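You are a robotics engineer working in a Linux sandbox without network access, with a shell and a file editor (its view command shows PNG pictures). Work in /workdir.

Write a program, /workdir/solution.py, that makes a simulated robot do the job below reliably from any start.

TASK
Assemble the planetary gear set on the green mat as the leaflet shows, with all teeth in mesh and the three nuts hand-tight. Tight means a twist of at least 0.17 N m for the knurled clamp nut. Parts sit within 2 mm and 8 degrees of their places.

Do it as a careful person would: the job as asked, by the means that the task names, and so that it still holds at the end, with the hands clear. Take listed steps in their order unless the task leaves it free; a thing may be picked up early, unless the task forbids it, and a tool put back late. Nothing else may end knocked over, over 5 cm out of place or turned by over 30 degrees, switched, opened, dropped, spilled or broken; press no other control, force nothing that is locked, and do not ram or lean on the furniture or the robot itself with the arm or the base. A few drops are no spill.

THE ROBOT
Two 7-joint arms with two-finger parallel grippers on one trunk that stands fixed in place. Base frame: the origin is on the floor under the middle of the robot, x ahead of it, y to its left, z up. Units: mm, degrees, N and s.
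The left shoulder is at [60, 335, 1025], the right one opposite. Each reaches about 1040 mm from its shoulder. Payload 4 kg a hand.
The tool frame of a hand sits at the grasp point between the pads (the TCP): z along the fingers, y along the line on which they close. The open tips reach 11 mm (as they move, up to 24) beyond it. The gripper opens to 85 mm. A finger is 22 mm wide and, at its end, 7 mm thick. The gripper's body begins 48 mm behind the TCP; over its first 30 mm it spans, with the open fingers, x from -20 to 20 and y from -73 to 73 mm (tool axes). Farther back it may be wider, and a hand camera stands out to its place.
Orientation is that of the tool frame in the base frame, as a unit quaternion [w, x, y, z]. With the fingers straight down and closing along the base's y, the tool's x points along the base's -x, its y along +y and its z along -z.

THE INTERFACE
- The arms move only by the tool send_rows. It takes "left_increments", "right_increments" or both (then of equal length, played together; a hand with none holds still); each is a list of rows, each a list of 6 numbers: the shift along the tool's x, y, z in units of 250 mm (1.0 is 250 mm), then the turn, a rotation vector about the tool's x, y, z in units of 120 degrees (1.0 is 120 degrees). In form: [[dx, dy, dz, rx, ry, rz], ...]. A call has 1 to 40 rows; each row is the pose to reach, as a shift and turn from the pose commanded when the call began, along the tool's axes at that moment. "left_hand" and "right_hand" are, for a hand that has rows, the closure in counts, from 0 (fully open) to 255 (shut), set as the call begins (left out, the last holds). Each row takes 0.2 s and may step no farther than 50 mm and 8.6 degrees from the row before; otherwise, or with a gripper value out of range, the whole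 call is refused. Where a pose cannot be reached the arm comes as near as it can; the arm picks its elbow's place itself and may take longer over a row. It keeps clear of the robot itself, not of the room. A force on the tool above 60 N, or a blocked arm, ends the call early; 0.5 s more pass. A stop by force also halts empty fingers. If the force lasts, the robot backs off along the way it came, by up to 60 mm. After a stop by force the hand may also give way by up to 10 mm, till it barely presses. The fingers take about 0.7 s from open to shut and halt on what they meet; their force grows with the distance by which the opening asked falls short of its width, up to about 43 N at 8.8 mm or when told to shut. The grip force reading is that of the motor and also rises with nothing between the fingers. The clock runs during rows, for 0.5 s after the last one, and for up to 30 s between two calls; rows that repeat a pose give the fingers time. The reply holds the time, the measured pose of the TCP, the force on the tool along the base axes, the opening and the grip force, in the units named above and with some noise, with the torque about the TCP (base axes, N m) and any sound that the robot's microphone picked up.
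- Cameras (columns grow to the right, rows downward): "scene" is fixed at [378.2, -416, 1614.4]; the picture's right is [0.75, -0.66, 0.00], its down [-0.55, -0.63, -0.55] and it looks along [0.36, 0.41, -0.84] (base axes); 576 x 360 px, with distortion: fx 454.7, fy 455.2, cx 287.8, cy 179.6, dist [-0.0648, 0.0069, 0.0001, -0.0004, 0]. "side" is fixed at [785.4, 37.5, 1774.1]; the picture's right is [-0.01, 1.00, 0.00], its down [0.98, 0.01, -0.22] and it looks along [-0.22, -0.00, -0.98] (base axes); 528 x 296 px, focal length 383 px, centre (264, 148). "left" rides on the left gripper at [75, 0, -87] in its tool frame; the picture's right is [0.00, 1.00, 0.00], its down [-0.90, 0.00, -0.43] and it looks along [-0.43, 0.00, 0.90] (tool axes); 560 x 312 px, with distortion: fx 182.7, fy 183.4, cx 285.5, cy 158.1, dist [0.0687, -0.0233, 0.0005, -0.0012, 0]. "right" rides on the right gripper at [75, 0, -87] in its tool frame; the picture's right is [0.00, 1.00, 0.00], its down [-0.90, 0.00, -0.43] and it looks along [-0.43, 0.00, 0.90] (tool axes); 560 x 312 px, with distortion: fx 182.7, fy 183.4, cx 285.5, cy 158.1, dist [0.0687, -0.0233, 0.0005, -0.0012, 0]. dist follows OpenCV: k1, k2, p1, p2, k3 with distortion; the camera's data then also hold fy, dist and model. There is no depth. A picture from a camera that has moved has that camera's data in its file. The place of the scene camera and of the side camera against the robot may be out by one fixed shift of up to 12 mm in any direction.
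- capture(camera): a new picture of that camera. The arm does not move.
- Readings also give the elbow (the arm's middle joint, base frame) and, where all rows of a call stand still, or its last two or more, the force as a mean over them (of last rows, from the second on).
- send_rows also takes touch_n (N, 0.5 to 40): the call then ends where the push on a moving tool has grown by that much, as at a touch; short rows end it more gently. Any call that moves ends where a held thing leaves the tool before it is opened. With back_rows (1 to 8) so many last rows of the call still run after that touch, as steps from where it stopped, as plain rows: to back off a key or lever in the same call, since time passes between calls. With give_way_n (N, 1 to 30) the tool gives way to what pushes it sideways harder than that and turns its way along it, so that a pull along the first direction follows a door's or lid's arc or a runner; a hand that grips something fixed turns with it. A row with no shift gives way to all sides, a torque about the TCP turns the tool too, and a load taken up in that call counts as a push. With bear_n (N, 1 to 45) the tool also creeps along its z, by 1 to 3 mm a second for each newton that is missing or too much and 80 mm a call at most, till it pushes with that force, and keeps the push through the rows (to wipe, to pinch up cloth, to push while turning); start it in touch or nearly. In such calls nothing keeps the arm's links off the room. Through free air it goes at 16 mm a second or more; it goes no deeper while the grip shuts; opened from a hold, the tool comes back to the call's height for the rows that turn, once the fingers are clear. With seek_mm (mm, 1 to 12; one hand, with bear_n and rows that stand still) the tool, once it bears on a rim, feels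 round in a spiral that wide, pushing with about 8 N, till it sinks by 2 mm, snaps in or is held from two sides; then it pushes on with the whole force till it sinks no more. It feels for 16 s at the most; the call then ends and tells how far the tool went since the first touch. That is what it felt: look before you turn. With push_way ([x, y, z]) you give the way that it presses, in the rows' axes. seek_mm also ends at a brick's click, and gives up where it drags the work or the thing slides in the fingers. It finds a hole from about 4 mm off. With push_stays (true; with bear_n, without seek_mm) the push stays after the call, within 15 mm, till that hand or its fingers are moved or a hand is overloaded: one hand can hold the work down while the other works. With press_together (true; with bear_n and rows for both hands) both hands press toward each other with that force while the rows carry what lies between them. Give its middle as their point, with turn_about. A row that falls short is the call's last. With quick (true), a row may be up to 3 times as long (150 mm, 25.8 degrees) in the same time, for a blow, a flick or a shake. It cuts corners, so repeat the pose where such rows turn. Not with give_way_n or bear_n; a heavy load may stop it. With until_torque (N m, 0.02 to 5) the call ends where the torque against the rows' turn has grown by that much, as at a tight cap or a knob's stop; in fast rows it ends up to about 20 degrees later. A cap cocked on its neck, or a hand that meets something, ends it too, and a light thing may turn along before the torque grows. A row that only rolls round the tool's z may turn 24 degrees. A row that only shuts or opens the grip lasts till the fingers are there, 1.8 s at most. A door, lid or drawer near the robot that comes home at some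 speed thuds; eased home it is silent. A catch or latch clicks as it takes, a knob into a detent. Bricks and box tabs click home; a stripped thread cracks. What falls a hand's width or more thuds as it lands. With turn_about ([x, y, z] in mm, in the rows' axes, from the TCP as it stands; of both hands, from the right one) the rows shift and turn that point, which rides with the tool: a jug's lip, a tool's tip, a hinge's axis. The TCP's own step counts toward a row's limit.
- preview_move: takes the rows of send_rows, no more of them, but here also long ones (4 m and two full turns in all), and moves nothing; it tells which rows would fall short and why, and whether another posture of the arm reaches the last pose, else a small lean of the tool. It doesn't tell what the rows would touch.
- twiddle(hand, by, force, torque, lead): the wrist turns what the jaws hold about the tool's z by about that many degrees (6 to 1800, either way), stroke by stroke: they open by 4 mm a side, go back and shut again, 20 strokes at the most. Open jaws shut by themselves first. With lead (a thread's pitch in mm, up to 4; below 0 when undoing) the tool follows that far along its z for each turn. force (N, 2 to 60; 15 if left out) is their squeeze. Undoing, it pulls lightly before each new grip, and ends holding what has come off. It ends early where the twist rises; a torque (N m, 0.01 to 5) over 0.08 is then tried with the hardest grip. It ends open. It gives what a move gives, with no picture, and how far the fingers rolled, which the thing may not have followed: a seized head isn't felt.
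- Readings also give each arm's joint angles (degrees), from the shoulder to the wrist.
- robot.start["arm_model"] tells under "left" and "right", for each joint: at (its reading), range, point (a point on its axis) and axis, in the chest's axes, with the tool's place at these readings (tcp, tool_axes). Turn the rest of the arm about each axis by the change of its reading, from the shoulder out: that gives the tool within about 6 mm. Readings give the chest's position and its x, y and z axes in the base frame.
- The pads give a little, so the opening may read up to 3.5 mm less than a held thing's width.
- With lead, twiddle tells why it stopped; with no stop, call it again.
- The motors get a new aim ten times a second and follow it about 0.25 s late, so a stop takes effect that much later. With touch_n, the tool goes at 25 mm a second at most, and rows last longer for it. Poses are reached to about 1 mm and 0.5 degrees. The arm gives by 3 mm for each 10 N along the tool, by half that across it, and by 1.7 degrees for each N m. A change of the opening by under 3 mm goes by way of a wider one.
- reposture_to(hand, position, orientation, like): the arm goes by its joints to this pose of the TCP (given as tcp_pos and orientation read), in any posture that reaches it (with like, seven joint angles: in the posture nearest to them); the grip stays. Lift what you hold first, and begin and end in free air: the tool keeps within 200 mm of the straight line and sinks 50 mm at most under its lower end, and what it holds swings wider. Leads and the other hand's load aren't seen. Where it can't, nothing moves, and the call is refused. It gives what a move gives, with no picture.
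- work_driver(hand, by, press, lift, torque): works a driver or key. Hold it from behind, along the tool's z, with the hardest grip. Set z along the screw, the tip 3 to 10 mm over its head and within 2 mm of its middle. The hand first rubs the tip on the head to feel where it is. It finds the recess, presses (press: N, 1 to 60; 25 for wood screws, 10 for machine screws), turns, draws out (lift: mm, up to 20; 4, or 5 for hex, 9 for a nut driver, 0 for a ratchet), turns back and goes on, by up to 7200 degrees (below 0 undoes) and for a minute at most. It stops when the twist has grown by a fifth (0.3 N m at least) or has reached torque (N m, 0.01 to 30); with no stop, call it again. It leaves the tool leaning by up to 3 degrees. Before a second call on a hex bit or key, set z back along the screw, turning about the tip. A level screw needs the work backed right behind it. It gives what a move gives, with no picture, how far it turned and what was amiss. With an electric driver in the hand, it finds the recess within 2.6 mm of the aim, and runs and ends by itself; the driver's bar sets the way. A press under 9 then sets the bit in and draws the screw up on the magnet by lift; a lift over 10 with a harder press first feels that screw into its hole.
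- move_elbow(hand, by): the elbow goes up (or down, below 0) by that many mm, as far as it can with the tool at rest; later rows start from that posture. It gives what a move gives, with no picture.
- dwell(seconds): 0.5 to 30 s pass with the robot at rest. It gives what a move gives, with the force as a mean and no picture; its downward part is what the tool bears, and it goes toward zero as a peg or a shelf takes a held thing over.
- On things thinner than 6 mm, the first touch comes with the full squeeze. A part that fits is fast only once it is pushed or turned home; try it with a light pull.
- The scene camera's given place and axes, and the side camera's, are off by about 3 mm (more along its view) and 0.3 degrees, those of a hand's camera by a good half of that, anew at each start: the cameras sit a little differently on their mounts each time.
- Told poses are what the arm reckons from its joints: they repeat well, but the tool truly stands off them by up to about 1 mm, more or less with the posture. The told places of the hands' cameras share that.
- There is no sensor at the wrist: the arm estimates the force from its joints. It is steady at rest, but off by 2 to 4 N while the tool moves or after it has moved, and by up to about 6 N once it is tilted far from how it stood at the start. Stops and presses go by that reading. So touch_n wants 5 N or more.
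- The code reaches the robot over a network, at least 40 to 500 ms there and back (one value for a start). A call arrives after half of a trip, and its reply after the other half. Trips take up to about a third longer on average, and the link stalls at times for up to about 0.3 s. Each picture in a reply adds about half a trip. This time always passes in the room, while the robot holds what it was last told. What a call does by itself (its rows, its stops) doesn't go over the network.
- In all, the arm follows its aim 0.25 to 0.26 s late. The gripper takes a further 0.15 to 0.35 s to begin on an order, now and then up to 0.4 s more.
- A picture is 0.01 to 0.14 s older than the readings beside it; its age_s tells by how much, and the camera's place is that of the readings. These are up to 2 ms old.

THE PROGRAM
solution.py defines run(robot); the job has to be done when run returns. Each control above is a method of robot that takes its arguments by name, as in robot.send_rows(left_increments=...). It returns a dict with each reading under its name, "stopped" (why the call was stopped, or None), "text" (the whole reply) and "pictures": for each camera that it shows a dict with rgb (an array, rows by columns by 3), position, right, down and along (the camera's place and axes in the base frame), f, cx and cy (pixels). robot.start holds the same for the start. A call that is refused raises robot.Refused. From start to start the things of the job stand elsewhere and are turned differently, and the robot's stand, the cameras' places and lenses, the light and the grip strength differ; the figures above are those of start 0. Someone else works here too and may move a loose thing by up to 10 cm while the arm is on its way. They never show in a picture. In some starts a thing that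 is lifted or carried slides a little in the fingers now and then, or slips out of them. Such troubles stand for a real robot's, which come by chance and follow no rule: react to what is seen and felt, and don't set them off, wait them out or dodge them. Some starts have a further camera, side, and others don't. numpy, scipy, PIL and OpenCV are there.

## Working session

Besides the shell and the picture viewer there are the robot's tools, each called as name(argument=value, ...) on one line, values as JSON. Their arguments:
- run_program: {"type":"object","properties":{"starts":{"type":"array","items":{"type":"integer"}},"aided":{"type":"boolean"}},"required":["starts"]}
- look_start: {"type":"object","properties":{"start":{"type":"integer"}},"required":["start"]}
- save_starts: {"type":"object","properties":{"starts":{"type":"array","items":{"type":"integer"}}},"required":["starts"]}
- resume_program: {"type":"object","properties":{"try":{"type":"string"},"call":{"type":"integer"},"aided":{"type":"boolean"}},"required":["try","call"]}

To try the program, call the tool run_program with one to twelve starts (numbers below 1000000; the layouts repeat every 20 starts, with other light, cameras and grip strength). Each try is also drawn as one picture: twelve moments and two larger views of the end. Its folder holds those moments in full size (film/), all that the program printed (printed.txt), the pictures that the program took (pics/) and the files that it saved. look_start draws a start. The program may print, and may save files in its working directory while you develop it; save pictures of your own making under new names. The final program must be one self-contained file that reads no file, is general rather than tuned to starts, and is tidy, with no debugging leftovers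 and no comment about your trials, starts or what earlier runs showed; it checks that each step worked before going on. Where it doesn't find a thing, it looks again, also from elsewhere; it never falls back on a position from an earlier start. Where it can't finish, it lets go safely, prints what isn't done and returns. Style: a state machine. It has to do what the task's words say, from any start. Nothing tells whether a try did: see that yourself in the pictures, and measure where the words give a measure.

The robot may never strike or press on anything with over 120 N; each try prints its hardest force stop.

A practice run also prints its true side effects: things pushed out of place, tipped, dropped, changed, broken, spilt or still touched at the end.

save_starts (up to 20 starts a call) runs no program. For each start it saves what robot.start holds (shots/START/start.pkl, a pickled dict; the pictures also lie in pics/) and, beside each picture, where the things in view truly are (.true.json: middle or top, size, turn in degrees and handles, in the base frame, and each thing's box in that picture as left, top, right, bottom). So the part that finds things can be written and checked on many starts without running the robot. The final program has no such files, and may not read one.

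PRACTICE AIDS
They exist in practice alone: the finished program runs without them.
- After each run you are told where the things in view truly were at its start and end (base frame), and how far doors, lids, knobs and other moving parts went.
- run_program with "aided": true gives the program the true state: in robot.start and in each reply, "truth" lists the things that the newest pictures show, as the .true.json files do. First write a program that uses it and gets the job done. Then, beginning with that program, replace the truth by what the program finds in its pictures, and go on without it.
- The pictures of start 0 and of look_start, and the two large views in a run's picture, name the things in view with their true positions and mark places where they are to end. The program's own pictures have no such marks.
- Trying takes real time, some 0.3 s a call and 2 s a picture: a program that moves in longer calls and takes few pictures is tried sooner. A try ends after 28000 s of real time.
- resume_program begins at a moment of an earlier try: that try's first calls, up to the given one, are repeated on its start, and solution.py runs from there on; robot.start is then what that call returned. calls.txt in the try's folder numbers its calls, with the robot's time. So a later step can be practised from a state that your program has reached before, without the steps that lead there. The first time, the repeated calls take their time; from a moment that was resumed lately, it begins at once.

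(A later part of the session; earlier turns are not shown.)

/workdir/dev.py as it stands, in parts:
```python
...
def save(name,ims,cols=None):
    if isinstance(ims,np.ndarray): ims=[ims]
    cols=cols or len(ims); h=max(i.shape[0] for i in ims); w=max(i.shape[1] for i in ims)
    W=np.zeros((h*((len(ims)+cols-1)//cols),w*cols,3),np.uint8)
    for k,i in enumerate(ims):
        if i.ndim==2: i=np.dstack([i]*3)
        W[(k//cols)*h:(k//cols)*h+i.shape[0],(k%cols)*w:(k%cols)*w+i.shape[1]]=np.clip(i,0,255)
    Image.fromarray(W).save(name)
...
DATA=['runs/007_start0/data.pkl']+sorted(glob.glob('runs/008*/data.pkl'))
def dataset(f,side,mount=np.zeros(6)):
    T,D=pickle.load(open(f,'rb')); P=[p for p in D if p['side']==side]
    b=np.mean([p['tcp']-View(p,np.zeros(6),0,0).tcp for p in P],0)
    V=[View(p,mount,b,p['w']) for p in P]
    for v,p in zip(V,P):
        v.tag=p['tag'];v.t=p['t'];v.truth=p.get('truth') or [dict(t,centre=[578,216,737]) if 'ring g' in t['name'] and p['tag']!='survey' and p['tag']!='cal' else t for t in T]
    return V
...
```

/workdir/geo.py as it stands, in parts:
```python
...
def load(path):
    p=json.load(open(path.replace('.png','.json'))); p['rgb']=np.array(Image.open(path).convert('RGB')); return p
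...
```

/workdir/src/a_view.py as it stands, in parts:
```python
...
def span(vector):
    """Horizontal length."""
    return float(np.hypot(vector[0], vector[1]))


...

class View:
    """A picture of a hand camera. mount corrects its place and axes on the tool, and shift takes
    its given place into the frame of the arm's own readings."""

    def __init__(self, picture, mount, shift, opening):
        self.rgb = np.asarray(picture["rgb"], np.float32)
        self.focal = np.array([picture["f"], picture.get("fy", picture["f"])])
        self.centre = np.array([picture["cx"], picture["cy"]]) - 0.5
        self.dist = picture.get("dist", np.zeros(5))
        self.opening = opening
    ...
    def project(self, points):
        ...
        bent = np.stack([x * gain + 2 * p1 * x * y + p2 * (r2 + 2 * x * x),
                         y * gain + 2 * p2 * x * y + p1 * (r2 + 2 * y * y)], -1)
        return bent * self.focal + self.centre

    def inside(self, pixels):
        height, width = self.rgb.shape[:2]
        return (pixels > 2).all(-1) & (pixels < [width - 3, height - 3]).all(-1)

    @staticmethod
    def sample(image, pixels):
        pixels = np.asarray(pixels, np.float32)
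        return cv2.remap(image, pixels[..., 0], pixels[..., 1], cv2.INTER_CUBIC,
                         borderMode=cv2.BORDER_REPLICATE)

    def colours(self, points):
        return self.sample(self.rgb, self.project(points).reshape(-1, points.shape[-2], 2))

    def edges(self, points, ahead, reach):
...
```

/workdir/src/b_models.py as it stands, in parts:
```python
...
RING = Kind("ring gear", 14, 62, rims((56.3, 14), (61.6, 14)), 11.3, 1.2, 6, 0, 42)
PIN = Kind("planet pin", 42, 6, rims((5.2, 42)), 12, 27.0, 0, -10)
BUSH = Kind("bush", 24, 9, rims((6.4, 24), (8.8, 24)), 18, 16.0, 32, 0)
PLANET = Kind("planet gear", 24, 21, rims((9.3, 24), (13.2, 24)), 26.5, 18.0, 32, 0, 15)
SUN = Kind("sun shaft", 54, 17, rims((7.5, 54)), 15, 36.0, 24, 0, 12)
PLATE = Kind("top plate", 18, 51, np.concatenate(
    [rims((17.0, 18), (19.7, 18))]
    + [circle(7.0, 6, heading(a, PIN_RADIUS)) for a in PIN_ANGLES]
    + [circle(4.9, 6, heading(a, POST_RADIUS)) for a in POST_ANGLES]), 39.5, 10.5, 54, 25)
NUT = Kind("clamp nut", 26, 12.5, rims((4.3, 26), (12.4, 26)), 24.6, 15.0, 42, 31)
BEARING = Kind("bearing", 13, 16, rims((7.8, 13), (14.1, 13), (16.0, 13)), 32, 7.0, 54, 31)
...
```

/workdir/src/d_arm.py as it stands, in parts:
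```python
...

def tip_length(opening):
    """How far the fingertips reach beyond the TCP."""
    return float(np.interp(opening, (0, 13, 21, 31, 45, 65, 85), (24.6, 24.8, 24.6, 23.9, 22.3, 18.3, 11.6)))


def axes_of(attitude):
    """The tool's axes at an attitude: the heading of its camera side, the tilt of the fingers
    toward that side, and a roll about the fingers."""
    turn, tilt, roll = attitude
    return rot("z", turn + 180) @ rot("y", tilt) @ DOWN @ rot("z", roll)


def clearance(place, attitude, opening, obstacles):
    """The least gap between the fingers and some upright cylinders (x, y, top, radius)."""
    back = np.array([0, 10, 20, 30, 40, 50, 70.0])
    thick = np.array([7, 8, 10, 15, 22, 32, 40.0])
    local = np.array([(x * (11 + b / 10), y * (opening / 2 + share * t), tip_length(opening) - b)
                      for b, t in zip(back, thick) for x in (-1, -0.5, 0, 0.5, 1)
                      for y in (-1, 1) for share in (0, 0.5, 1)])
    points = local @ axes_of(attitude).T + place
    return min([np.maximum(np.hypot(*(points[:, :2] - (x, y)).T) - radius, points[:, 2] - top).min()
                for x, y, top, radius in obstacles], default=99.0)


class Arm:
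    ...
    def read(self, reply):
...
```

run_program(starts=[5,7], aided=true)

```text
start 5: the program ran to its end; ended at 372 s after 229 calls; force stops 0; side effects: none; picture: runs/020_start5/film.png
truly, at the start (base frame, mm): toothed ring gear middle [620.0, 225.0, 737.0], turned -128.0 degrees; planet pin middle [645.0, -95.0, 755.0], turned 137.0 degrees; bronze planet bush middle [594.0, -159.0, 742.0], turned -113.0 degrees; planet gear middle [695.0, -191.0, 742.0], turned 72.0 degrees; planet pin middle [695.0, -95.0, 755.0], turned -13.0 degrees; bronze planet bush middle [589.0, -202.0, 742.0], turned 103.0 degrees; planet gear middle [627.0, -276.0, 742.0], turned 36.0 degrees; planet pin middle [745.0, -95.0, 755.0], turned 85.0 degrees; bronze planet bush middle [590.0, -62.0, 742.0], turned -167.0 degrees; planet gear middle [760.0, -191.0, 742.0], turned -180.0 degrees; sun gear shaft middle [543.0, 352.0, 757.0], turned 49.0 degrees; carrier top plate middle [764.0, 221.0, 739.0], turned -172.0 degrees; sun shaft bearing middle [781.0, -277.0, 736.0], turned 179.0 degrees; knurled clamp nut middle [702.0, 391.0, 743.0], turned -18.0 degrees; knurled clamp nut middle [651.0, 361.0, 743.0], turned -14.0 degrees; knurled clamp nut middle [791.0, 314.0, 743.0], turned -31.0 degrees
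truly, at the end (base frame, mm): toothed ring gear middle [705.0, 39.0, 771.0], turned -129.0 degrees; planet pin middle [739.0, 40.0, 775.0], turned 147.0 degrees; bronze planet bush middle [739.0, 40.0, 776.0], turned -83.0 degrees; planet gear middle [702.0, -136.0, 742.0], turned 85.0 degrees; planet pin middle [688.0, 69.0, 775.0], turned 3.0 degrees; bronze planet bush middle [689.0, 69.0, 776.0], turned 118.0 degrees; planet gear middle [627.0, -276.0, 742.0], turned 36.0 degrees; planet pin middle [688.0, 11.0, 775.0], turned 98.0 degrees; bronze planet bush middle [689.0, 11.0, 776.0], turned 178.0 degrees; planet gear middle [760.0, -191.0, 742.0], turned -180.0 degrees; sun gear shaft middle [543.0, 352.0, 757.0], turned 49.0 degrees; carrier top plate middle [764.0, 221.0, 739.0], turned -172.0 degrees; sun shaft bearing middle [781.0, -277.0, 736.0], turned 179.0 degrees; knurled clamp nut middle [702.0, 391.0, 743.0], turned -18.0 degrees; knurled clamp nut middle [651.0, 361.0, 743.0], turned -14.0 degrees; knurled clamp nut middle [791.0, 314.0, 743.0], turned -31.0 degrees
eat [ 1.1  1.4 39.9] tilt 1 yaw 118.0 true-est [ 0.7 -0.2 -0.7] 
   in hand [-0.7 -0.2 -1.8] 0.58
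187 bush lower [-0.1 -0.3 -1.6] F [ 1.  -2.7  5.3] w 17.8 h 15 true-seat [ 1.1  0.4 -0.1] tilt 1 yaw 118.0 true-est [1.2 0.7 1.5] 
189 bush up [682.4  68.4 834.8] F [2.2 0.4 0.3] w 25.5 h 15 true-seat [ 1.1 -0.6 -0.1] tilt 0 yaw 118.0 
206 bush grip [-98.3 -73.2 -34. ] F [ 0.6 -0.6  0.5] w 17.8 h 0 true-seat [-97.9 -74.2 -34.1] tilt 0 yaw -167.0 true-est [ 0.4 -1.  -0.1] 
207 bush lift [-98.  -73.4  -8.7] F [ 0.6 -1.1  0.4] w 17.8 h 0 true-seat [-96.9 -74.2  -8.1] tilt 0 yaw -167.0 true-est [ 1.1 -0.8  0.6] 
208 bush hover [ 0.8  1.5 41.1] F [ 0.1 -0.1 -0.1] w 17.8 h -15 true-seat [ 1.1  0.8 40.9] tilt 0 yaw 178.0 true-est [ 0.3 -0.7 -0.2] 
   in hand [-0.5 -0.  -2.8] 0.54
211 bush lower [-0.4  0.2 -3. ] F [-0.2 -0.6  2.6] w 17.8 h -15 true-seat [ 1.1 -0.2 -0.1] tilt 0 yaw 178.0 true-est [ 1.4 -0.4  2.9] 
213 bush up [681.1  12.7 837.2] F [ 0.1 -1.3 -0.3] w 25.5 h -15 true-seat [ 1.1 -0.2 -0.1] tilt 0 yaw 178.0 
   ring -0.73 0.54 -0.43
226 planet gear grip [ -44.7 -231.1  -34. ] F [ 0.8 -0.2  1.3] w 26.3 h 0 true-seat [ -44.5 -231.5  -34.1] tilt 0 yaw 72.0 true-est [ 0.2 -0.4 -0.1] 
227 planet gear lift [ -45.1 -231.4   -9.1] F [ 1.  -0.3 -1.6] w 26.3 h 0 true-seat [ -44.5 -231.5   -9.1] tilt 0 yaw 73.0 true-est [ 0.6 -0.1  0. ] 
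228    >> stopped in row 10 (right hand): the held thing left the tool; the commanded pose is now the measured one
planet gear: the right hand did not get to its place (stopped in row 10 (right hand): the held thing left the tool; the commanded pose is now the measured one)
228 planet gear recover [ -9.4 -35.2  60.8] F [0.8 0.8 0.4] w 0.0 h 28 true-seat [ -36.5 -176.5  -34.1] tilt 0 yaw 85.0 true-est [ -27.1 -141.3  -94.8] STOP
Not done: planet gear, planet gear, planet gear, sun shaft, top plate, clamp nut, clamp nut, clamp nut, bearing
END 7

start 7: the program ran to its end; ended at 459 s after 276 calls; force stops 0; side effects: pg planet is still touched; picture: runs/020_start7/film.png
truly, at the start (base frame, mm): toothed ring gear middle [620.0, 225.0, 737.0], turned -128.0 degrees; planet pin middle [645.0, -95.0, 755.0], turned 137.0 degrees; bronze planet bush middle [540.0, -148.0, 742.0], turned -86.0 degrees; planet gear middle [687.0, -193.0, 742.0], turned 86.0 degrees; planet pin middle [695.0, -95.0, 755.0], turned -13.0 degrees; bronze planet bush middle [539.0, -250.0, 742.0], turned 157.0 degrees; planet gear middle [663.0, -288.0, 742.0], turned 3.0 degrees; planet pin middle [745.0, -95.0, 755.0], turned 85.0 degrees; bronze planet bush middle [551.0, -7.0, 742.0], turned -136.0 degrees; planet gear middle [792.0, -188.0, 742.0], turned 161.0 degrees; sun gear shaft middle [572.0, 386.0, 757.0], turned 45.0 degrees; carrier top plate middle [766.0, 208.0, 739.0], turned -164.0 degrees; sun shaft bearing middle [754.0, -293.0, 736.0], turned 161.0 degrees; knurled clamp nut middle [683.0, 380.0, 743.0], turned -32.0 degrees; knurled clamp nut middle [629.0, 353.0, 743.0], turned -33.0 degrees; knurled clamp nut middle [773.0, 380.0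, 743.0], turned -20.0 degrees
truly, at the end (base frame, mm): toothed ring gear middle [704.0, 40.0, 771.0], turned -129.0 degrees; planet pin middle [739.0, 40.0, 775.0], turned 139.0 degrees; bronze planet bush middle [739.0, 41.0, 776.0], turned -54.0 degrees; planet gear middle [739.0, 41.0, 776.0], turned 154.0 degrees; planet pin middle [688.0, 69.0, 775.0], turned 2.0 degrees; bronze planet bush middle [689.0, 69.0, 776.0], turned 173.0 degrees; planet gear middle [689.0, 69.0, 776.0], turned -33.0 degrees; planet pin middle [677.0, 7.0, 777.0], turned 91.0 degrees; bronze planet bush middle [711.0, 15.0, 776.0], turned -140.0 degrees; planet gear middle [690.0, 12.0, 799.0], turned 137.0 degrees; sun gear shaft middle [572.0, 386.0, 757.0], turned 45.0 degrees; carrier top plate middle [766.0, 208.0, 739.0], turned -164.0 degrees; sun shaft bearing middle [754.0, -293.0, 736.0], turned 161.0 degrees; knurled clamp nut middle [683.0, 380.0, 743.0], turned -32.0 degrees; knurled clamp nut middle [629.0, 353.0, 743.0], turned -33.0 degrees; knurled clamp nut middle [773.0, 380.0, 743.0], turned -20.0 degrees
1 yaw -33.0 true-est [1.2 0.2 0.3] 
248 planet gear up [682.   71.9 835.4] F [-0.9 -2.2 -1.9] w 34.0 h -36 true-seat [1.3 0.3 0.3] tilt 0 yaw -33.0 
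   ring 0.87 0.4 0.57
262 planet gear grip [ 104.3 -198.9  -34. ] F [-0.2 -1.   0.8] w 26.4 h 0 true-seat [ 104.3 -198.3  -33.7] tilt 0 yaw 161.0 true-est [-0.   0.7  0.3] 
263 planet gear lift [ 103.9 -199.4   -9.1] F [-1.7 -0.2 -2.6] w 26.4 h 0 true-seat [ 104.3 -199.3   -8.7] tilt 0 yaw 161.0 true-est [0.4 0.2 0.4] 
264 planet gear hover [ 4.5  2.9 40.7] F [-1.   0.1 -1. ] w 26.4 h -27 true-seat [ 4.3  3.7 41.3] tilt 1 yaw 134.0 true-est [-0.3  0.8  0.7] 
   in hand [-0.9  0.1 -0.9] 0.62
269 planet gear lower [ 1.3  0.4 23.4] F [-0.1 -0.9  1.6] w 26.4 h -27 true-seat [ 2.3  0.7 24.3] tilt 0 yaw 136.0 true-est [1.  0.3 1. ] STOP
270 planet gear wiggle [ 1.   0.7 22.9] F [ 1.5 -4.   5. ] w 26.4 h -27 true-seat [ 2.3  0.7 24.3] tilt 1 yaw 136.0 true-est [ 1.3 -0.   1.4] 
271 planet gear lower [ 0.9  0.3 22. ] F [-0.4 -2.2  0.6] w 26.1 h -27 true-seat [ 2.3  0.7 23.3] tilt 4 yaw 137.0 true-est [1.3 0.4 1.4] STOP
272 planet gear wiggle [ 1.1  0.4 21.8] F [-0.8 -1.9  4.6] w 26.1 h -27 true-seat [ 2.3  0.7 23.3] tilt 5 yaw 137.0 true-est [1.2 0.3 1.5] 
273 planet gear lower [ 1.1  1.3 21.4] F [ 0.5 -0.7  0.8] w 26.1 h -27 true-seat [ 3.3  1.7 23.3] tilt 7 yaw 137.0 true-est [2.2 0.4 1.9] STOP
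274 planet gear wiggle [ 0.9  1.5 21.2] F [2.2 1.2 3.3] w 26.1 h -27 true-seat [ 3.3  1.7 23.3] tilt 7 yaw 137.0 true-est [2.3 0.2 2.1] 
275 planet gear lower [ 0.5  1.1 21.6] F [1.2 0.5 0.5] w 26.1 h -27 true-seat [ 2.3  1.7 23.3] tilt 7 yaw 137.0 true-est [1.7 0.6 1.8] STOP
planet gear: it does not go in
275 planet gear recover [ 0.5  1.1 21.6] F [1.2 0.5 0.5] w 26.1 h -27 true-seat [ 2.3  1.7 23.3] tilt 7 yaw 137.0 true-est [1.7 0.6 1.8] STOP
Not done: planet gear, sun shaft, top plate, clamp nut, clamp nut, clamp nut, bearing
END 9
```

```bash
cd /workdir; grep -v '^$' runs/020_start5/printed.txt | grep -v ' lift \| grip ' | cut -c1-175
```

```text
ring gear: moved
39 ring gear recover [591.4 273.5 777.4] F [-1.7  1.9  0.6] w 33.3 h 30 true-seat [-63.5 163.2 -33.4] tilt 0 yaw -128.0 
53 ring gear hover [-0.1 -0.3 13.5] F [-1.8  2.2 -2.2] w 11.1 h 30 true-seat [-0.5 -0.8 13.6] tilt 1 yaw -129.0 true-est [-0.4 -0.5  0.1] 
   in hand [-0.4 -0.9 -0.4] 0.56
57 ring gear lower [0.4 0.2 2.1] F [-3.1  2.3  5. ] w 11.1 h 30 true-seat [0.5 1.2 2.6] tilt 1 yaw -128.0 true-est [0.1 1.  0.5] 
59 ring gear up [676.8  88.6 823.8] F [-1.8  2.3 -1.1] w 19.2 h 30 true-seat [ 0.5 -0.8  0.6] tilt 0 yaw -129.0 
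64 ring gear press [ 0.3 -0.  -0.4] [675.7  90.5 801.6] F [-1.8  1.5  3. ] w 0.0 h 30 true-seat [ 0.5 -0.8  0.6] tilt 0 yaw -129.0 STOP
65 ring gear pressed [ 1.5  0.1 -0.3] [676.8  90.6 801.7] F [-3.4  2.8  7. ] w 0.0 h 30 true-seat [ 0.5 -0.8  0.6] tilt 0 yaw -129.0 
   ring -0.96 0.43 -0.43
85 planet pin hover [-0.5  2.  19.4] F [-0.1  0.1  0.2] w 11.5 h 0 true-seat [ 0.5  1.5 18.9] tilt 1 yaw 146.0 true-est [ 0.9 -0.5 -0.5] 
   in hand [-0.6 -0.1 -1.9] 0.59
89 planet pin lower [-0.4  0.2  6.3] F [ 0.5  0.1 -0.6] w 11.5 h 0 true-seat [ 1.5 -0.5  7.9] tilt 1 yaw 146.0 true-est [ 1.9 -0.6  1.6] STOP
90 planet pin wiggle [-0.2 -0.2  2.9] F [-2.5 -1.9  0.4] w 11.5 h -0 true-seat [ 1.5 -0.5  4.9] tilt 2 yaw 146.0 true-est [ 1.7 -0.3  2. ] 
91 planet pin lower [-0.3 -0.1 -1.9] F [-1.6 -3.3  2.5] w 11.5 h -0 true-seat [ 1.5 -0.5 -0.1] tilt 2 yaw 146.0 true-est [ 1.8 -0.4  1.9] 
93 planet pin up [733.4  40.5 837.3] F [ 0.8 -1.4 -0.5] w 19.6 h -0 true-seat [ 0.5 -0.5 -0.1] tilt 0 yaw 146.0 
108 planet pin hover [-0.6  1.1 18.5] F [ 0.8  0.1 -1. ] w 11.8 h 15 true-seat [ 0.1  1.4 17.9] tilt 1 yaw 1.0 true-est [ 0.7  0.2 -0.5] 
   in hand [-0.6 -0.2 -6.6] 0.74
113 planet pin lower [-0.  -0.2  2.2] F [-1.7 -2.3  8.9] w 11.5 h 15 true-seat [1.1 0.4 8.9] tilt 1 yaw 1.0 true-est [1.1 0.6 6.7] 
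114 planet pin wiggle [ 0.5  0.2 -7. ] F [ 1.2 -1.4  2. ] w 11.5 h 15 true-seat [ 1.1  0.4 -0.1] tilt 5 yaw 2.0 true-est [0.6 0.2 6.9] 
115 planet pin lower [ 0.5  0.1 -6.9] F [ 2.  -0.2 -1.1] w 11.5 h 15 true-seat [ 1.1  0.4 -0.1] tilt 5 yaw 2.0 true-est [0.6 0.3 6.8] 
117 planet pin up [682.6  67.7 840.3] F [ 0.3  1.3 -0.6] w 19.6 h 15 true-seat [ 0.1 -0.6 -0.1] tilt 0 yaw 2.0 
135 planet pin hover [ 0.   1.  18.5] F [-0.2 -0.2 -0.6] w 11.8 h 15 true-seat [ 0.1  0.8 18.9] tilt 1 yaw 100.0 true-est [ 0.  -0.1  0.4] 
   in hand [-1.1 -0.5 -5.6] 0.67
139 planet pin lower [0.5 0.  2.4] F [ 1.5 -1.   0.3] w 11.8 h 15 true-seat [ 1.1 -0.2  7.9] tilt 3 yaw 99.0 true-est [ 0.6 -0.2  5.5] STOP
140 planet pin wiggle [ 0.3 -0.2 -1.2] F [-2.6 -0.3 -0.5] w 11.8 h 15 true-seat [ 1.1 -0.2  4.9] tilt 3 yaw 98.0 true-est [0.7 0.  6.1] 
141 planet pin lower [ 0.3 -0.2 -3. ] F [-2.3 -0.2  1.1] w 11.8 h 15 true-seat [ 1.1 -0.2  2.9] tilt 4 yaw 98.0 true-est [0.7 0.  5.9] 
143 planet pin up [683.3  10.3 841.5] F [0.8 1.1 0.5] w 19.6 h 15 true-seat [ 0.1 -0.2 -0.1] tilt 0 yaw 98.0 
160 bush hover [ 0.8  1.5 40.9] F [1.2 0.3 0.6] w 17.8 h 30 true-seat [ 1.5  1.5 40.9] tilt 0 yaw -83.0 true-est [0.7 0.1 0. ] 
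   in hand [-0.3  0.1 -0.3] 0.57
164 bush lower [ 0.2 -0.4 -0.1] F [-1.7 -1.2  6.2] w 17.8 h 30 true-seat [ 0.5 -0.5 -0.1] tilt 0 yaw -83.0 true-est [ 0.3 -0.1  0.1] 
166 bush up [733.6  37.2 833.4] F [ 0.3 -0.7  1.3] w 25.9 h 30 true-seat [ 0.5 -0.5 -0.1] tilt 0 yaw -83.0 
182 bush hover [ 0.4  1.6 40.6] F [-0.2 -1.3  1.4] w 17.8 h 15 true-seat [ 1.1  1.4 39.9] tilt 1 yaw 118.0 true-est [ 0.7 -0.2 -0.7] 
   in hand [-0.7 -0.2 -1.8] 0.58
187 bush lower [-0.1 -0.3 -1.6] F [ 1.  -2.7  5.3] w 17.8 h 15 true-seat [ 1.1  0.4 -0.1] tilt 1 yaw 118.0 true-est [1.2 0.7 1.5] 
189 bush up [682.4  68.4 834.8] F [2.2 0.4 0.3] w 25.5 h 15 true-seat [ 1.1 -0.6 -0.1] tilt 0 yaw 118.0 
208 bush hover [ 0.8  1.5 41.1] F [ 0.1 -0.1 -0.1] w 17.8 h -15 true-seat [ 1.1  0.8 40.9] tilt 0 yaw 178.0 true-est [ 0.3 -0.7 -0.2] 
   in hand [-0.5 -0.  -2.8] 0.54
211 bush lower [-0.4  0.2 -3. ] F [-0.2 -0.6  2.6] w 17.8 h -15 true-seat [ 1.1 -0.2 -0.1] tilt 0 yaw 178.0 true-est [ 1.4 -0.4  2.9] 
213 bush up [681.1  12.7 837.2] F [ 0.1 -1.3 -0.3] w 25.5 h -15 true-seat [ 1.1 -0.2 -0.1] tilt 0 yaw 178.0 
   ring -0.73 0.54 -0.43
228    >> stopped in row 10 (right hand): the held thing left the tool; the commanded pose is now the measured one
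planet gear: the right hand did not get to its place (stopped in row 10 (right hand): the held thing left the tool; the commanded pose is now the measured one)
228 planet gear recover [ -9.4 -35.2  60.8] F [0.8 0.8 0.4] w 0.0 h 28 true-seat [ -36.5 -176.5  -34.1] tilt 0 yaw 85.0 true-est [ -27.1 -141.3  -94.8] STOP
Not done: planet gear, planet gear, planet gear, sun shaft, top plate, clamp nut, clamp nut, clamp nut, bearing
END 7 
```

```bash
cd /workdir && grep -v '^$' runs/020_start7/printed.txt | grep 'pin\|bush\|>>\|in hand' | grep -v ' lift \| grip ' | cut -c1-175 | head -48
```

```text
   in hand [-0.3 -0.6 -0.3] 0.54
76 planet pin hover [-1.6  0.9 17.7] F [-0.4  0.  -1.8] w 11.9 h 0 true-seat [-2.3  1.4 18.3] tilt 1 yaw 137.0 true-est [-0.7  0.5  0.6] 
   in hand [-1.1  0.2  1.3] 0.63
80 planet pin lower [-0.1  0.4  1.1] F [-2.3 -4.3  6.9] w 11.9 h 0 true-seat [0.7 0.4 0.3] tilt 1 yaw 137.0 true-est [ 0.8  0.  -0.8] 
82 planet pin up [733.3  39.8 833.6] F [-1.9 -2.1 -1.3] w 19.5 h 0 true-seat [0.7 0.4 0.3] tilt 0 yaw 137.0 
101 planet pin hover [-1.6  0.9 17.5] F [-2.5 -1.2 -0.1] w 11.9 h 15 true-seat [-0.7  1.3 17.3] tilt 1 yaw 1.0 true-est [ 1.   0.4 -0.2] 
   in hand [-1.3 -0.3 -4.9] 0.93
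106 planet pin lower [-0.2 -0.4 -5.2] F [-0.1 -0.8  0.9] w 11.6 h 15 true-seat [1.3 0.3 0.3] tilt 2 yaw 2.0 true-est [1.5 0.7 5.6] 
108 planet pin up [682.3  66.9 840.7] F [-0.1  0.3 -1.1] w 19.5 h 15 true-seat [0.3 0.3 0.3] tilt 0 yaw 2.0 
124 planet pin hover [-2.2  0.4 17.2] F [ 0.  -1.9 -0.6] w 11.9 h 15 true-seat [-0.7  1.7 17.3] tilt 0 yaw 99.0 true-est [1.5 1.3 0.2] 
   in hand [-0.9 -0.3 -5.6] 0.78
127 planet pin lower [1.9 1.  4.5] F [-1.5 -1.5  0.8] w 11.9 h 15 true-seat [ 4.3  1.7 10.3] tilt 0 yaw 99.0 true-est [2.4 0.7 5.9] STOP
128 planet pin wiggle [3.  2.1 4.3] F [-1.  -1.8  4.6] w 11.9 h 15 true-seat [ 5.3  2.7 10.3] tilt 1 yaw 99.0 true-est [2.2 0.6 6.1] 
129 planet pin lower [4.9 2.6 4.4] F [-4.5 -3.2 15.4] w 11.9 h 15 true-seat [ 6.3  3.7 10.3] tilt 2 yaw 99.0 true-est [1.4 1.1 5.9] 
130 planet pin wiggle [7.3 4.  3.9] F [-2.4 -3.2 16.4] w 11.9 h 15 true-seat [ 7.3  4.7 10.3] tilt 4 yaw 97.0 true-est [-0.   0.7  6.4] 
131 planet pin lower [9.4 4.5 3.1] F [-3.4 -3.5 26.7] w 11.9 h 15 true-seat [ 9.3  4.7 10.3] tilt 6 yaw 97.0 true-est [-0.1  0.2  7.3] 
132 planet pin wiggle [11.7  6.   1.8] F [-0.6 -2.5 25.7] w 11.6 h 15 true-seat [10.3  5.7 10.3] tilt 10 yaw 96.0 true-est [-1.4 -0.3  8.5] 
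133 planet pin lower [13.1  6.9  0.9] F [-1.8 -2.8 31.4] w 11.6 h 15 true-seat [11.3  6.7 10.3] tilt 13 yaw 96.0 true-est [-1.8 -0.2  9.4] 
135 planet pin up [684.6   9.8 813.8] F [-1.3 -1.6 -0.3] w 19.5 h 15 true-seat [-9.7 -4.3  2.3] tilt 53 yaw 107.0 
150 bush hover [ 0.1  0.9 40.7] F [ 0.5 -1.   0.7] w 18.2 h 30 true-seat [ 0.7  2.4 41.3] tilt 0 yaw -56.0 true-est [0.6 1.5 0.6] 
   in hand [-0.5 -0.2 -0.9] 0.67
153 bush lower [-0.3 -0.2 -0.8] F [-4.8 -5.4  6.7] w 18.2 h 30 true-seat [0.7 1.4 0.3] tilt 0 yaw -56.0 true-est [0.9 1.7 1.1] 
155 bush up [732.6  37.1 834. ] F [-1.2 -1.5 -1.9] w 25.7 h 30 true-seat [0.7 1.4 0.3] tilt 0 yaw -56.0 
172 bush hover [ 0.4  1.6 40.5] F [-0.6 -0.7 -0.2] w 17.5 h 15 true-seat [ 0.3  2.3 40.3] tilt 1 yaw 172.0 true-est [-0.1  0.7 -0.2] 
   in hand [-0.4 -0.4 -1.1] 0.61
177 bush lower [ 0.1 -0.6 -0.9] F [-2.6 -2.3  6.1] w 17.5 h 15 true-seat [1.3 0.3 0.3] tilt 1 yaw 173.0 true-est [1.3 0.9 1.2] 
179 bush up [681.4  67.4 834.9] F [-0.9  0.  -0.5] w 25.7 h 15 true-seat [0.3 0.3 0.3] tilt 0 yaw 173.0 
195 bush hover [ 0.5  1.1 40.1] F [-2.6 -1.7 -0.9] w 17.2 h -15 true-seat [ 1.3  1.7 40.3] tilt 0 yaw -150.0 true-est [0.8 0.7 0.2] 
   in hand [-0.9  0.2 -3.9] 0.81
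199 bush lower [6.2 1.9 6.5] F [-0.4 -0.9  2.3] w 17.2 h -15 true-seat [ 7.3  1.7 10.3] tilt 2 yaw -150.0 true-est [ 1.1 -0.1  3.8] STOP
200 bush wiggle [7.1 2.1 5.2] F [ 0.8 -1.2  2. ] w 17.2 h -15 true-seat [9.3 1.7 9.3] tilt 2 yaw -150.0 true-est [ 2.2 -0.4  4.2] 
201 bush lower [11.   3.4  0.7] F [ 4.  -0.5  6.2] w 17.2 h -15 true-seat [12.3  3.7  5.3] tilt 3 yaw -150.0 true-est [1.2 0.3 4.6] 
203 bush up [686.8  13.4 834.8] F [-2.2 -0.2 -2.2] w 25.7 h -15 true-seat [18.3  4.7  0.3] tilt 0 yaw -139.0 
   in hand [-0.4  0.2  0.2] 0.56
   in hand [-0.2 -0.2 -0.5] 0.59
   in hand [-0.9  0.1 -0.9] 0.62
```

```bash
cd /workdir && ls -l --time-style=full-iso runs/020_start5/pics runs/020_start7/pics | grep -v json | awk '{print $7,$9}' | sed -n '3p;8p;50,56p' ; ls -l --time-style=full-iso runs/020*/views.pkl; cat >> dev.py <<'EOF'
def views(run,tags=None):
    out=[]
    for d in pickle.load(open(f'/workdir/runs/{run}/views.pkl','rb')):
        if tags and d['tag'] not in tags: continue
        v=View.__new__(View); v.__dict__.update(d); v.rgb=(cv2.imdecode(v.png,1) if 'png' in d else v.rgb).astype(np.float32); v.run=run
        sm=cv2.GaussianBlur(v.rgb,(0,0),0.6); v.slopes=[cv2.Scharr(sm,-1,*w,scale=1/32) for w in((1,0),(0,1))]; out.append(v)
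    return out
NAMES={RING:'toothed ring gear',PIN:'planet pin',BUSH:'bronze planet bush',PLANET:'planet gear',SUN:'sun gear shaft',PLATE:'carrier top plate',NUT:'knurled clamp nut',BEARING:'sun shaft bearing'}
KIND={k.name:k for k in NAMES}
EOF
python3 - <<'EOF'
from dev import *
save('v/a.png',[v.rgb for v in views('020_start5',['scan'])]+[v.rgb for v in views('020_start7',['scan'])],3)
EOF
```

```text
00:00:00.000000000 000_left.png
00:00:00.000000000 011_right.png
00:00:00.000000000 200_right.png
00:00:00.000000000 203_right.png
00:00:00.000000000 205_right.png
00:00:00.000000000 207_right.png
00:00:00.000000000 209_right.png
00:00:00.000000000 218_right.png
00:00:00.000000000 226_right.png
-rw-r--r-- 1 agent agent 14772648 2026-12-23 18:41:13.062339756 +0000 runs/020_start5/views.pkl
-rw-r--r-- 1 agent agent 17768737 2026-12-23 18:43:46.890332848 +0000 runs/020_start7/views.pkl
```

View /workdir/v/a.png

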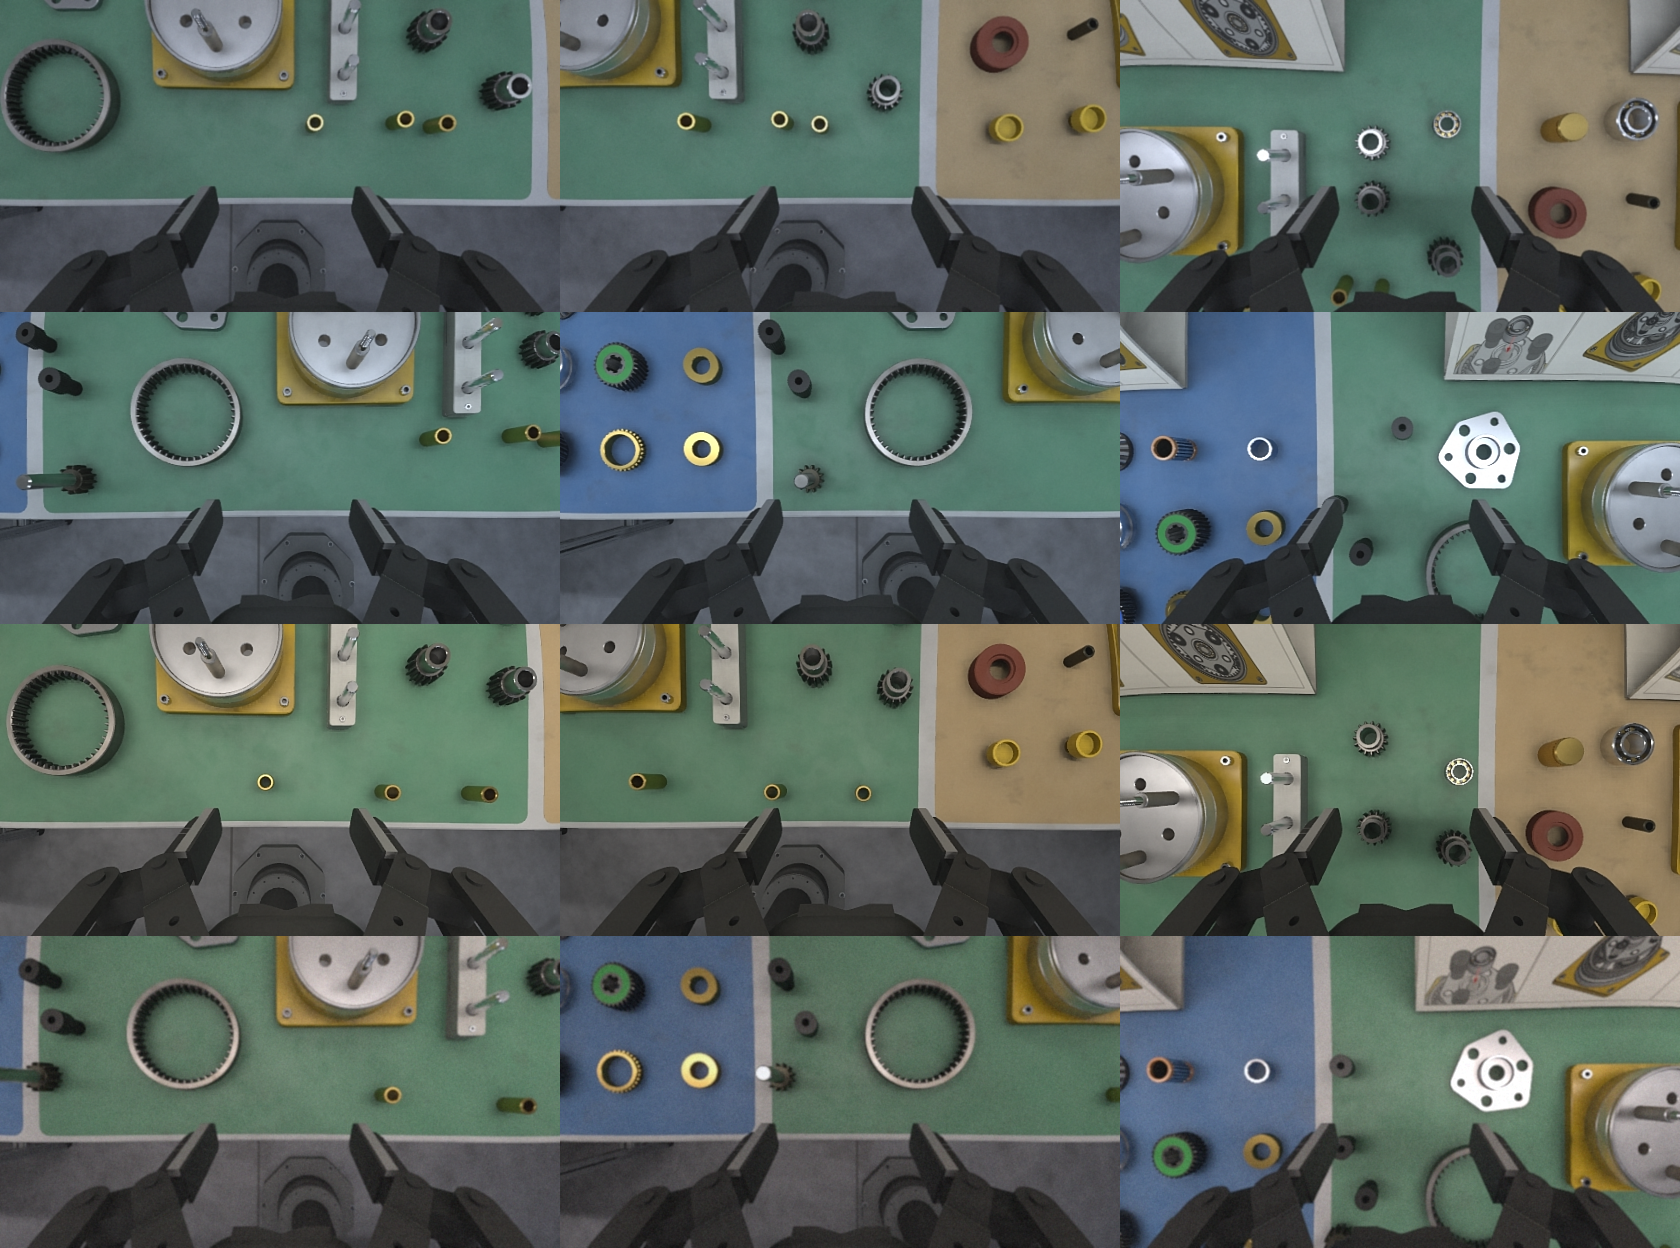

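```bash
cd /workdir && python3 - <<'EOF'
s=open('src/a_view.py').read()
s=s.replace('''class View:
''','''def tip_length(opening):
    """How far the fingertips reach beyond the TCP."""
    return float(np.interp(opening, (0, 13, 21, 31, 45, 65, 85), (24.6, 24.8, 24.6, 23.9, 22.3, 18.3, 11.6)))


def finger(opening, side):
    """Points that fill a finger and its links, in the tool frame."""
    sections = ((0, 7), (10, 8), (20, 10), (30, 15), (40, 22), (50, 32), (70, 40))
    return np.array([(x * (11 + back / 10), side * (opening / 2 + y * thick), tip_length(opening) - back)
                     for back, thick in sections for x in (-1, -0.5, 0, 0.5, 1) for y in (0, 0.5, 1)])


class View:
''')
s=s.replace('''    @staticmethod
    def sample(''','''    def free(self):
        """The pixels that the hand leaves free."""
        mask = np.zeros(self.rgb.shape[:2], np.float32)
        mask[2:-30, 2:-2] = 1
        for side in (-1, 1):
            pixels = self.project(finger(self.opening, side) @ self.tool.T + self.tcp)
            cv2.fillConvexPoly(mask, cv2.convexHull(np.int32(pixels)), 0)
        return cv2.erode(mask, np.ones((5, 5)))

    @staticmethod
    def sample(''')
open('src/a_view.py','w').write(s)
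s=open('src/d_arm.py').read()
a=s.index("def tip_length");b=s.index("def axes_of");s=s[:a]+s[b:]
a=s.index("    back = np.array([0, 10");b=s.index("    return min([np.maximum")
s=s[:a]+"    points = np.r_[finger(opening, -1), finger(opening, 1)] @ axes_of(attitude).T + place\n"+s[b:]
open('src/d_arm.py','w').write(s)
EOF
cat >> dev.py <<'EOF'
def surveys():
    cal=pickle.load(open('cal3.pkl','rb'));S=[]
    for f in DATA:
        V=[v for side in('left','right') for v in dataset(f,side,cal[f,side][0]) if v.tag=='survey']
        S.append((f,V,pickle.load(open(f,'rb'))[0]))
    for r in sorted(glob.glob('runs/02[0-9]_*/views.pkl')+glob.glob('runs/018_*/views.pkl')):
        V=views(r.split('/')[1],['scan'])
        if V: S.append((r,V,V[-1].truth))
    return S
def trues(T,k):
    o=[]
    for t in T:
        if t['name']==NAMES[k]:
            c=np.array(t['centre'],float)
            o.append(c)
    return o
EOF
cat > t6.py <<'EOF'
from dev import *
import time
def roundness(view,rings,corner,shape,res):
    """rings: (radius,z)"""
    X,Y=np.meshgrid(corner[0]+res*np.arange(shape[0]),corner[1]+res*np.arange(shape[1]),indexing='ij')
    out=[];seen=[];cache={}
    for r,z in rings:
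        if z not in cache:
            px=view.project(np.stack([X,Y,np.full_like(X,corner[2]+z)],-1))
            im=view.sample(view.rgb,px);ok=view.sample(view.free(),px)>0.9
            im=cv2.GaussianBlur(np.sqrt(np.maximum(im,0)+8)*20,(0,0),0.6)
            g=cv2.Scharr(im,-1,0,1,scale=1/32/res)+1j*cv2.Scharr(im,-1,1,0,scale=1/32/res)
            f=(g*g).sum(2)/((abs(g)**2).sum(2)+8.0**2)*ok
            cache[z]=f.astype(np.complex64),ok.astype(np.float32)
        f,ok=cache[z]
        n=int(r/res+3);a,b=np.mgrid[-n:n+1,-n:n+1]*res;w=np.exp(-((np.hypot(a,b)-r)/(0.6*res+.1))**2);w/=w.sum();t=2*np.arctan2(b,a)
        F=lambda im,k:cv2.filter2D(np.ascontiguousarray(im),-1,k.astype(np.float32),borderType=cv2.BORDER_CONSTANT)
        out.append(F(f.real,w*np.cos(t))+F(f.imag,w*np.sin(t)));seen.append(F(ok,w))
    return np.mean(out,0),np.mean(seen,0)
R={RING:((56.3,14),(61.6,14)),PIN:((5.6,46),),BUSH:((6.2,24),(9,24)),PLANET:((9.3,24),(13.2,24)),SUN:((7.5,54),),PLATE:((17,18),(19.7,18)),NUT:((4.3,26),(12.4,26)),BEARING:((7.8,13),(16,13))}
if __name__=='__main__':
  S=surveys();corner=np.array([490,-400,730.]);shape=(470,880)
  for k in R:
    print(k.name)
    for name,V,T in S:
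        M=[roundness(v,R[k],corner,shape,1.0) for v in V]
        sc=np.array([m[0] for m in M]);w=np.array([m[1]*(m[1]>.6)/(1+(np.hypot(*(np.indices(shape)+(corner-v.eye)[:2,None,None]))/180)**4) for m,v in zip(M,V)])
        m=(sc*w).sum(0)/(w.sum(0)+.05)
        pk=np.argwhere((m==maximum_filter(m,15))&(m>.15));pk=sorted(pk,key=lambda p:-m[tuple(p)])
        tr=trues(T,k);hit=[];miss=[]
        for p in pk:
            q=p+corner[:2]
            (hit if any(span(q-t[:2])<5 for t in tr) else miss).append((round(float(m[tuple(p)]),2),*map(int,q)))
        print('  ',name[5:16],[h[0] for h in hit],len(tr),miss[:3])
EOF
time python3 t6.py
```

```text
ring gear
   007_start0/ [0.7] 1 [(0.22, 785, 202), (0.19, 785, 180), (0.19, 698, 39)]
   008_start13 [0.82] 1 [(0.21, 780, 207), (0.21, 698, 37), (0.19, 714, 33)]
   008_start2/ [0.83] 1 [(0.2, 699, 36), (0.19, 709, 54), (0.19, 714, 32)]
   008_start31 [0.8] 1 [(0.2, 697, 39), (0.19, 713, 34), (0.18, 701, 52)]
   008_start8/ [0.81] 1 [(0.19, 698, 37), (0.18, 791, 179), (0.18, 709, 54)]
   008_start9/ [0.83] 1 [(0.21, 782, 207), (0.2, 699, 35), (0.19, 714, 32)]
   018_start2/ [0.81] 1 [(0.22, 698, 40), (0.21, 707, 55), (0.19, 785, 206)]
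   018_start5/ [0.8] 1 [(0.23, 698, 39), (0.15, 792, 190)]
   020_start5/ [0.8] 1 [(0.23, 698, 40), (0.21, 707, 27)]
   020_start7/ [0.81] 1 [(0.23, 782, 208), (0.22, 697, 40), (0.2, 705, 55)]
planet pin
   007_start0/ [0.87, 0.43, 0.42] 3 [(0.93, 771, 193), (0.93, 783, 240), (0.92, 737, 227)]
   008_start13 [0.74, 0.53, 0.28] 3 [(0.93, 736, 228), (0.92, 620, -298), (0.92, 782, 241)]
   008_start2/ [0.86, 0.5, 0.3] 3 [(0.93, 786, 244), (0.93, 740, 230), (0.92, 775, 197)]
   008_start31 [0.86, 0.51, 0.32] 3 [(0.93, 780, 229), (0.92, 756, 188), (0.83, 577, 388)]
   008_start8/ [0.88, 0.42, 0.41] 3 [(0.93, 737, 228), (0.93, 772, 194), (0.92, 784, 241)]
   008_start9/ [0.84, 0.5, 0.37] 3 [(0.93, 771, 195), (0.92, 736, 228), (0.92, 783, 241)]
   018_start2/ [0.87, 0.43, 0.27] 3 [(0.93, 785, 246), (0.92, 739, 232), (0.92, 774, 199)]
   018_start5/ [0.86, 0.46, 0.17] 3 [(0.93, 765, 206), (0.92, 735, 244), (0.92, 783, 251)]
   020_start5/ [0.85, 0.42, 0.2] 3 [(0.93, 765, 206), (0.92, 783, 251), (0.92, 735, 244)]
   020_start7/ [0.85, 0.4, 0.22] 3 [(0.93, 735, 230), (0.92, 782, 243), (0.91, 770, 197)]
bush
   007_start0/ [0.9, 0.72, 0.66] 3 [(0.68, 783, -249), (0.68, 765, 208), (0.66, 734, 219)]
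   008_start13 [0.85, 0.83, 0.75] 3 [(0.68, 600, 366), (0.65, 787, 235), (0.63, 774, 181)]
   008_start2/ [0.89, 0.88, 0.69] 3 [(0.76, 770, 212), (0.69, 779, 184), (0.68, 791, 239)]
   008_start31 [0.91, 0.9, 0.86] 3 [(0.7, 839, -281), (0.67, 756, 173), (0.67, 758, 203)]
   008_start8/ [0.89, 0.89, 0.88] 3 [(0.66, 767, 209), (0.65, 774, 180), (0.64, 578, 463)]
   008_start9/ [0.89, 0.88, 0.79] 3 [(0.71, 775, -299), (0.67, 774, 181), (0.67, 788, 235)]
   018_start2/ [0.88, 0.87, 0.75] 3 [(0.76, 769, 213), (0.69, 778, 185), (0.69, 737, 223)]
   018_start5/ [0.89, 0.88, 0.87] 3 [(0.69, 576, 466), (0.68, 780, -276), (0.67, 789, 244)]
   020_start5/ [0.89, 0.89, 0.88] 3 [(0.7, 577, 466), (0.69, 780, -275), (0.66, 768, 193)]
   020_start7/ [0.89, 0.85, 0.79] 3 [(0.82, 765, 210), (0.68, 787, 236), (0.68, 774, 182)]
planet gear
   007_start0/ [0.91, 0.69, 0.68] 3 [(0.74, 768, 469), (0.6, 766, 207), (0.49, 580, -43)]
   008_start13 [0.79, 0.78, 0.71] 3 [(0.73, 767, 469), (0.56, 765, 208), (0.45, 578, 462)]
   008_start2/ [0.86, 0.74, 0.72] 3 [(0.75, 768, 469), (0.6, 770, 211), (0.49, 577, 462)]
   008_start31 [0.88, 0.75, 0.72] 3 [(0.77, 767, 468), (0.62, 839, -281), (0.57, 757, 201)]
   008_start8/ [0.81, 0.76, 0.72] 3 [(0.67, 768, 470), (0.58, 766, 208), (0.5, 596, -11)]
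   008_start9/ [0.83, 0.74, 0.7] 3 [(0.69, 767, 469), (0.56, 766, 208), (0.49, 595, -70)]
   018_start2/ [0.88, 0.7, 0.69] 3 [(0.73, 767, 469), (0.61, 769, 212), (0.5, 576, 468)]
   018_start5/ [0.9, 0.78, 0.66] 3 [(0.66, 767, 470), (0.56, 764, 221), (0.51, 575, 464)]
   020_start5/ [0.9, 0.78, 0.66] 3 [(0.66, 767, 470), (0.56, 764, 221), (0.49, 575, 464)]
   020_start7/ [0.84, 0.7, 0.64] 3 [(0.72, 767, 469), (0.6, 765, 209), (0.51, 576, 469)]
sun shaft
   007_start0/ [0.57] 1 [(0.93, 755, -192), (0.93, 763, 221), (0.86, 766, 445)]
   008_start13 [0.75] 1 [(0.93, 763, 222), (0.86, 765, 444), (0.82, 577, 435)]
   008_start2/ [0.57] 1 [(0.93, 767, 225), (0.93, 747, -184), (0.9, 765, 444)]
   008_start31 [0.61] 1 [(0.93, 756, 216), (0.92, 753, -165), (0.89, 765, 444)]
   008_start8/ [] 1 [(0.94, 764, 222), (0.9, 628, -280), (0.9, 785, -164)]
   008_start9/ [0.58] 1 [(0.93, 763, 222), (0.93, 765, -193), (0.88, 765, 446)]
   018_start2/ [0.5] 1 [(0.94, 746, -184), (0.93, 765, 227), (0.9, 764, 446)]
   018_start5/ [0.61] 1 [(0.93, 761, 235), (0.93, 757, -196), (0.88, 701, -196)]
   020_start5/ [0.56] 1 [(0.94, 761, 235), (0.93, 757, -197), (0.88, 701, -197)]
   020_start7/ [0.7] 1 [(0.93, 762, 224), (0.9, 764, 446), (0.9, 573, 444)]
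top plate
   007_start0/ [0.72] 1 [(0.48, 579, 466), (0.45, 669, 461), (0.4, 754, -190)]
   008_start13 [0.67] 1 [(0.49, 667, 461), (0.48, 578, 466), (0.37, 710, -300)]
   008_start2/ [0.65] 1 [(0.49, 578, 466), (0.47, 667, 461), (0.37, 746, -183)]
   008_start31 [0.69] 1 [(0.49, 577, 466), (0.46, 667, 461), (0.36, 838, -281)]
   008_start8/ [0.72] 1 [(0.48, 578, 467), (0.42, 671, 467), (0.37, 795, -156)]
   008_start9/ [0.65] 1 [(0.47, 578, 467), (0.41, 671, 468), (0.41, 691, -303)]
   018_start2/ [0.66] 1 [(0.49, 578, 471), (0.45, 669, 467), (0.39, 787, -274)]
   018_start5/ [0.72] 1 [(0.5, 577, 469), (0.44, 668, 468), (0.41, 757, -196)]
   020_start5/ [0.71] 1 [(0.5, 577, 469), (0.44, 669, 468), (0.4, 757, -196)]
   020_start7/ [0.65] 1 [(0.49, 577, 471), (0.43, 670, 469), (0.38, 787, -186)]
clamp nut
   007_start0/ [0.81, 0.81, 0.81] 3 [(0.64, 755, 246), (0.61, 740, 185), (0.59, 800, 203)]
   008_start13 [0.84, 0.75] 3 [(0.61, 739, 187), (0.6, 755, 248), (0.59, 799, 204)]
   008_start2/ [0.8, 0.72, 0.64] 3 [(0.62, 758, 250), (0.61, 744, 189), (0.6, 804, 208)]
   008_start31 [0.81, 0.8, 0.66] 3 [(0.62, 757, 243), (0.61, 788, 188), (0.52, 756, -158)]
   008_start8/ [0.78, 0.75, 0.54] 3 [(0.63, 756, 248), (0.61, 740, 186), (0.6, 801, 204)]
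   008_start9/ [0.8, 0.79, 0.75] 3 [(0.62, 755, 248), (0.61, 739, 187), (0.6, 800, 204)]
   018_start2/ [0.72, 0.71, 0.37] 3 [(0.62, 743, 191), (0.61, 758, 251), (0.6, 803, 209)]
   018_start5/ [0.79, 0.77, 0.77] 3 [(0.61, 758, 261), (0.61, 734, 203), (0.59, 796, 212)]
   020_start5/ [0.79, 0.78, 0.77] 3 [(0.61, 758, 261), (0.61, 734, 204), (0.59, 796, 212)]
   020_start7/ [0.76, 0.71, 0.71] 3 [(0.63, 739, 188), (0.62, 754, 249), (0.61, 799, 205)]
bearing
   007_start0/ [0.8] 1 [(0.74, 757, -184), (0.71, 767, 203), (0.47, 579, 471)]
   008_start13 [] 1 [(0.64, 766, 205), (0.5, 578, 470), (0.47, 671, 468)]
   008_start2/ [0.81] 1 [(0.72, 771, 208), (0.64, 746, -175), (0.48, 578, 470)]
   008_start31 [0.65] 1 [(0.7, 758, 198), (0.61, 754, -152), (0.48, 578, 470)]
   008_start8/ [0.69] 1 [(0.71, 767, 204), (0.54, 792, -151), (0.46, 637, -295)]
   008_start9/ [0.75] 1 [(0.69, 766, 205), (0.62, 767, -187), (0.47, 789, 231)]
   018_start2/ [0.82] 1 [(0.75, 770, 208), (0.67, 746, -175), (0.47, 738, 218)]
   018_start5/ [0.83] 1 [(0.66, 760, -190), (0.64, 764, 218), (0.48, 790, 240)]
   020_start5/ [0.84] 1 [(0.65, 765, 218), (0.63, 759, -191), (0.47, 790, 240)]
   020_start7/ [0.85] 1 [(0.75, 766, 205), (0.63, 792, -188), (0.47, 788, 231)]
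real	1m56.684s
user	1m59.616s
sys	0m2.570s
```

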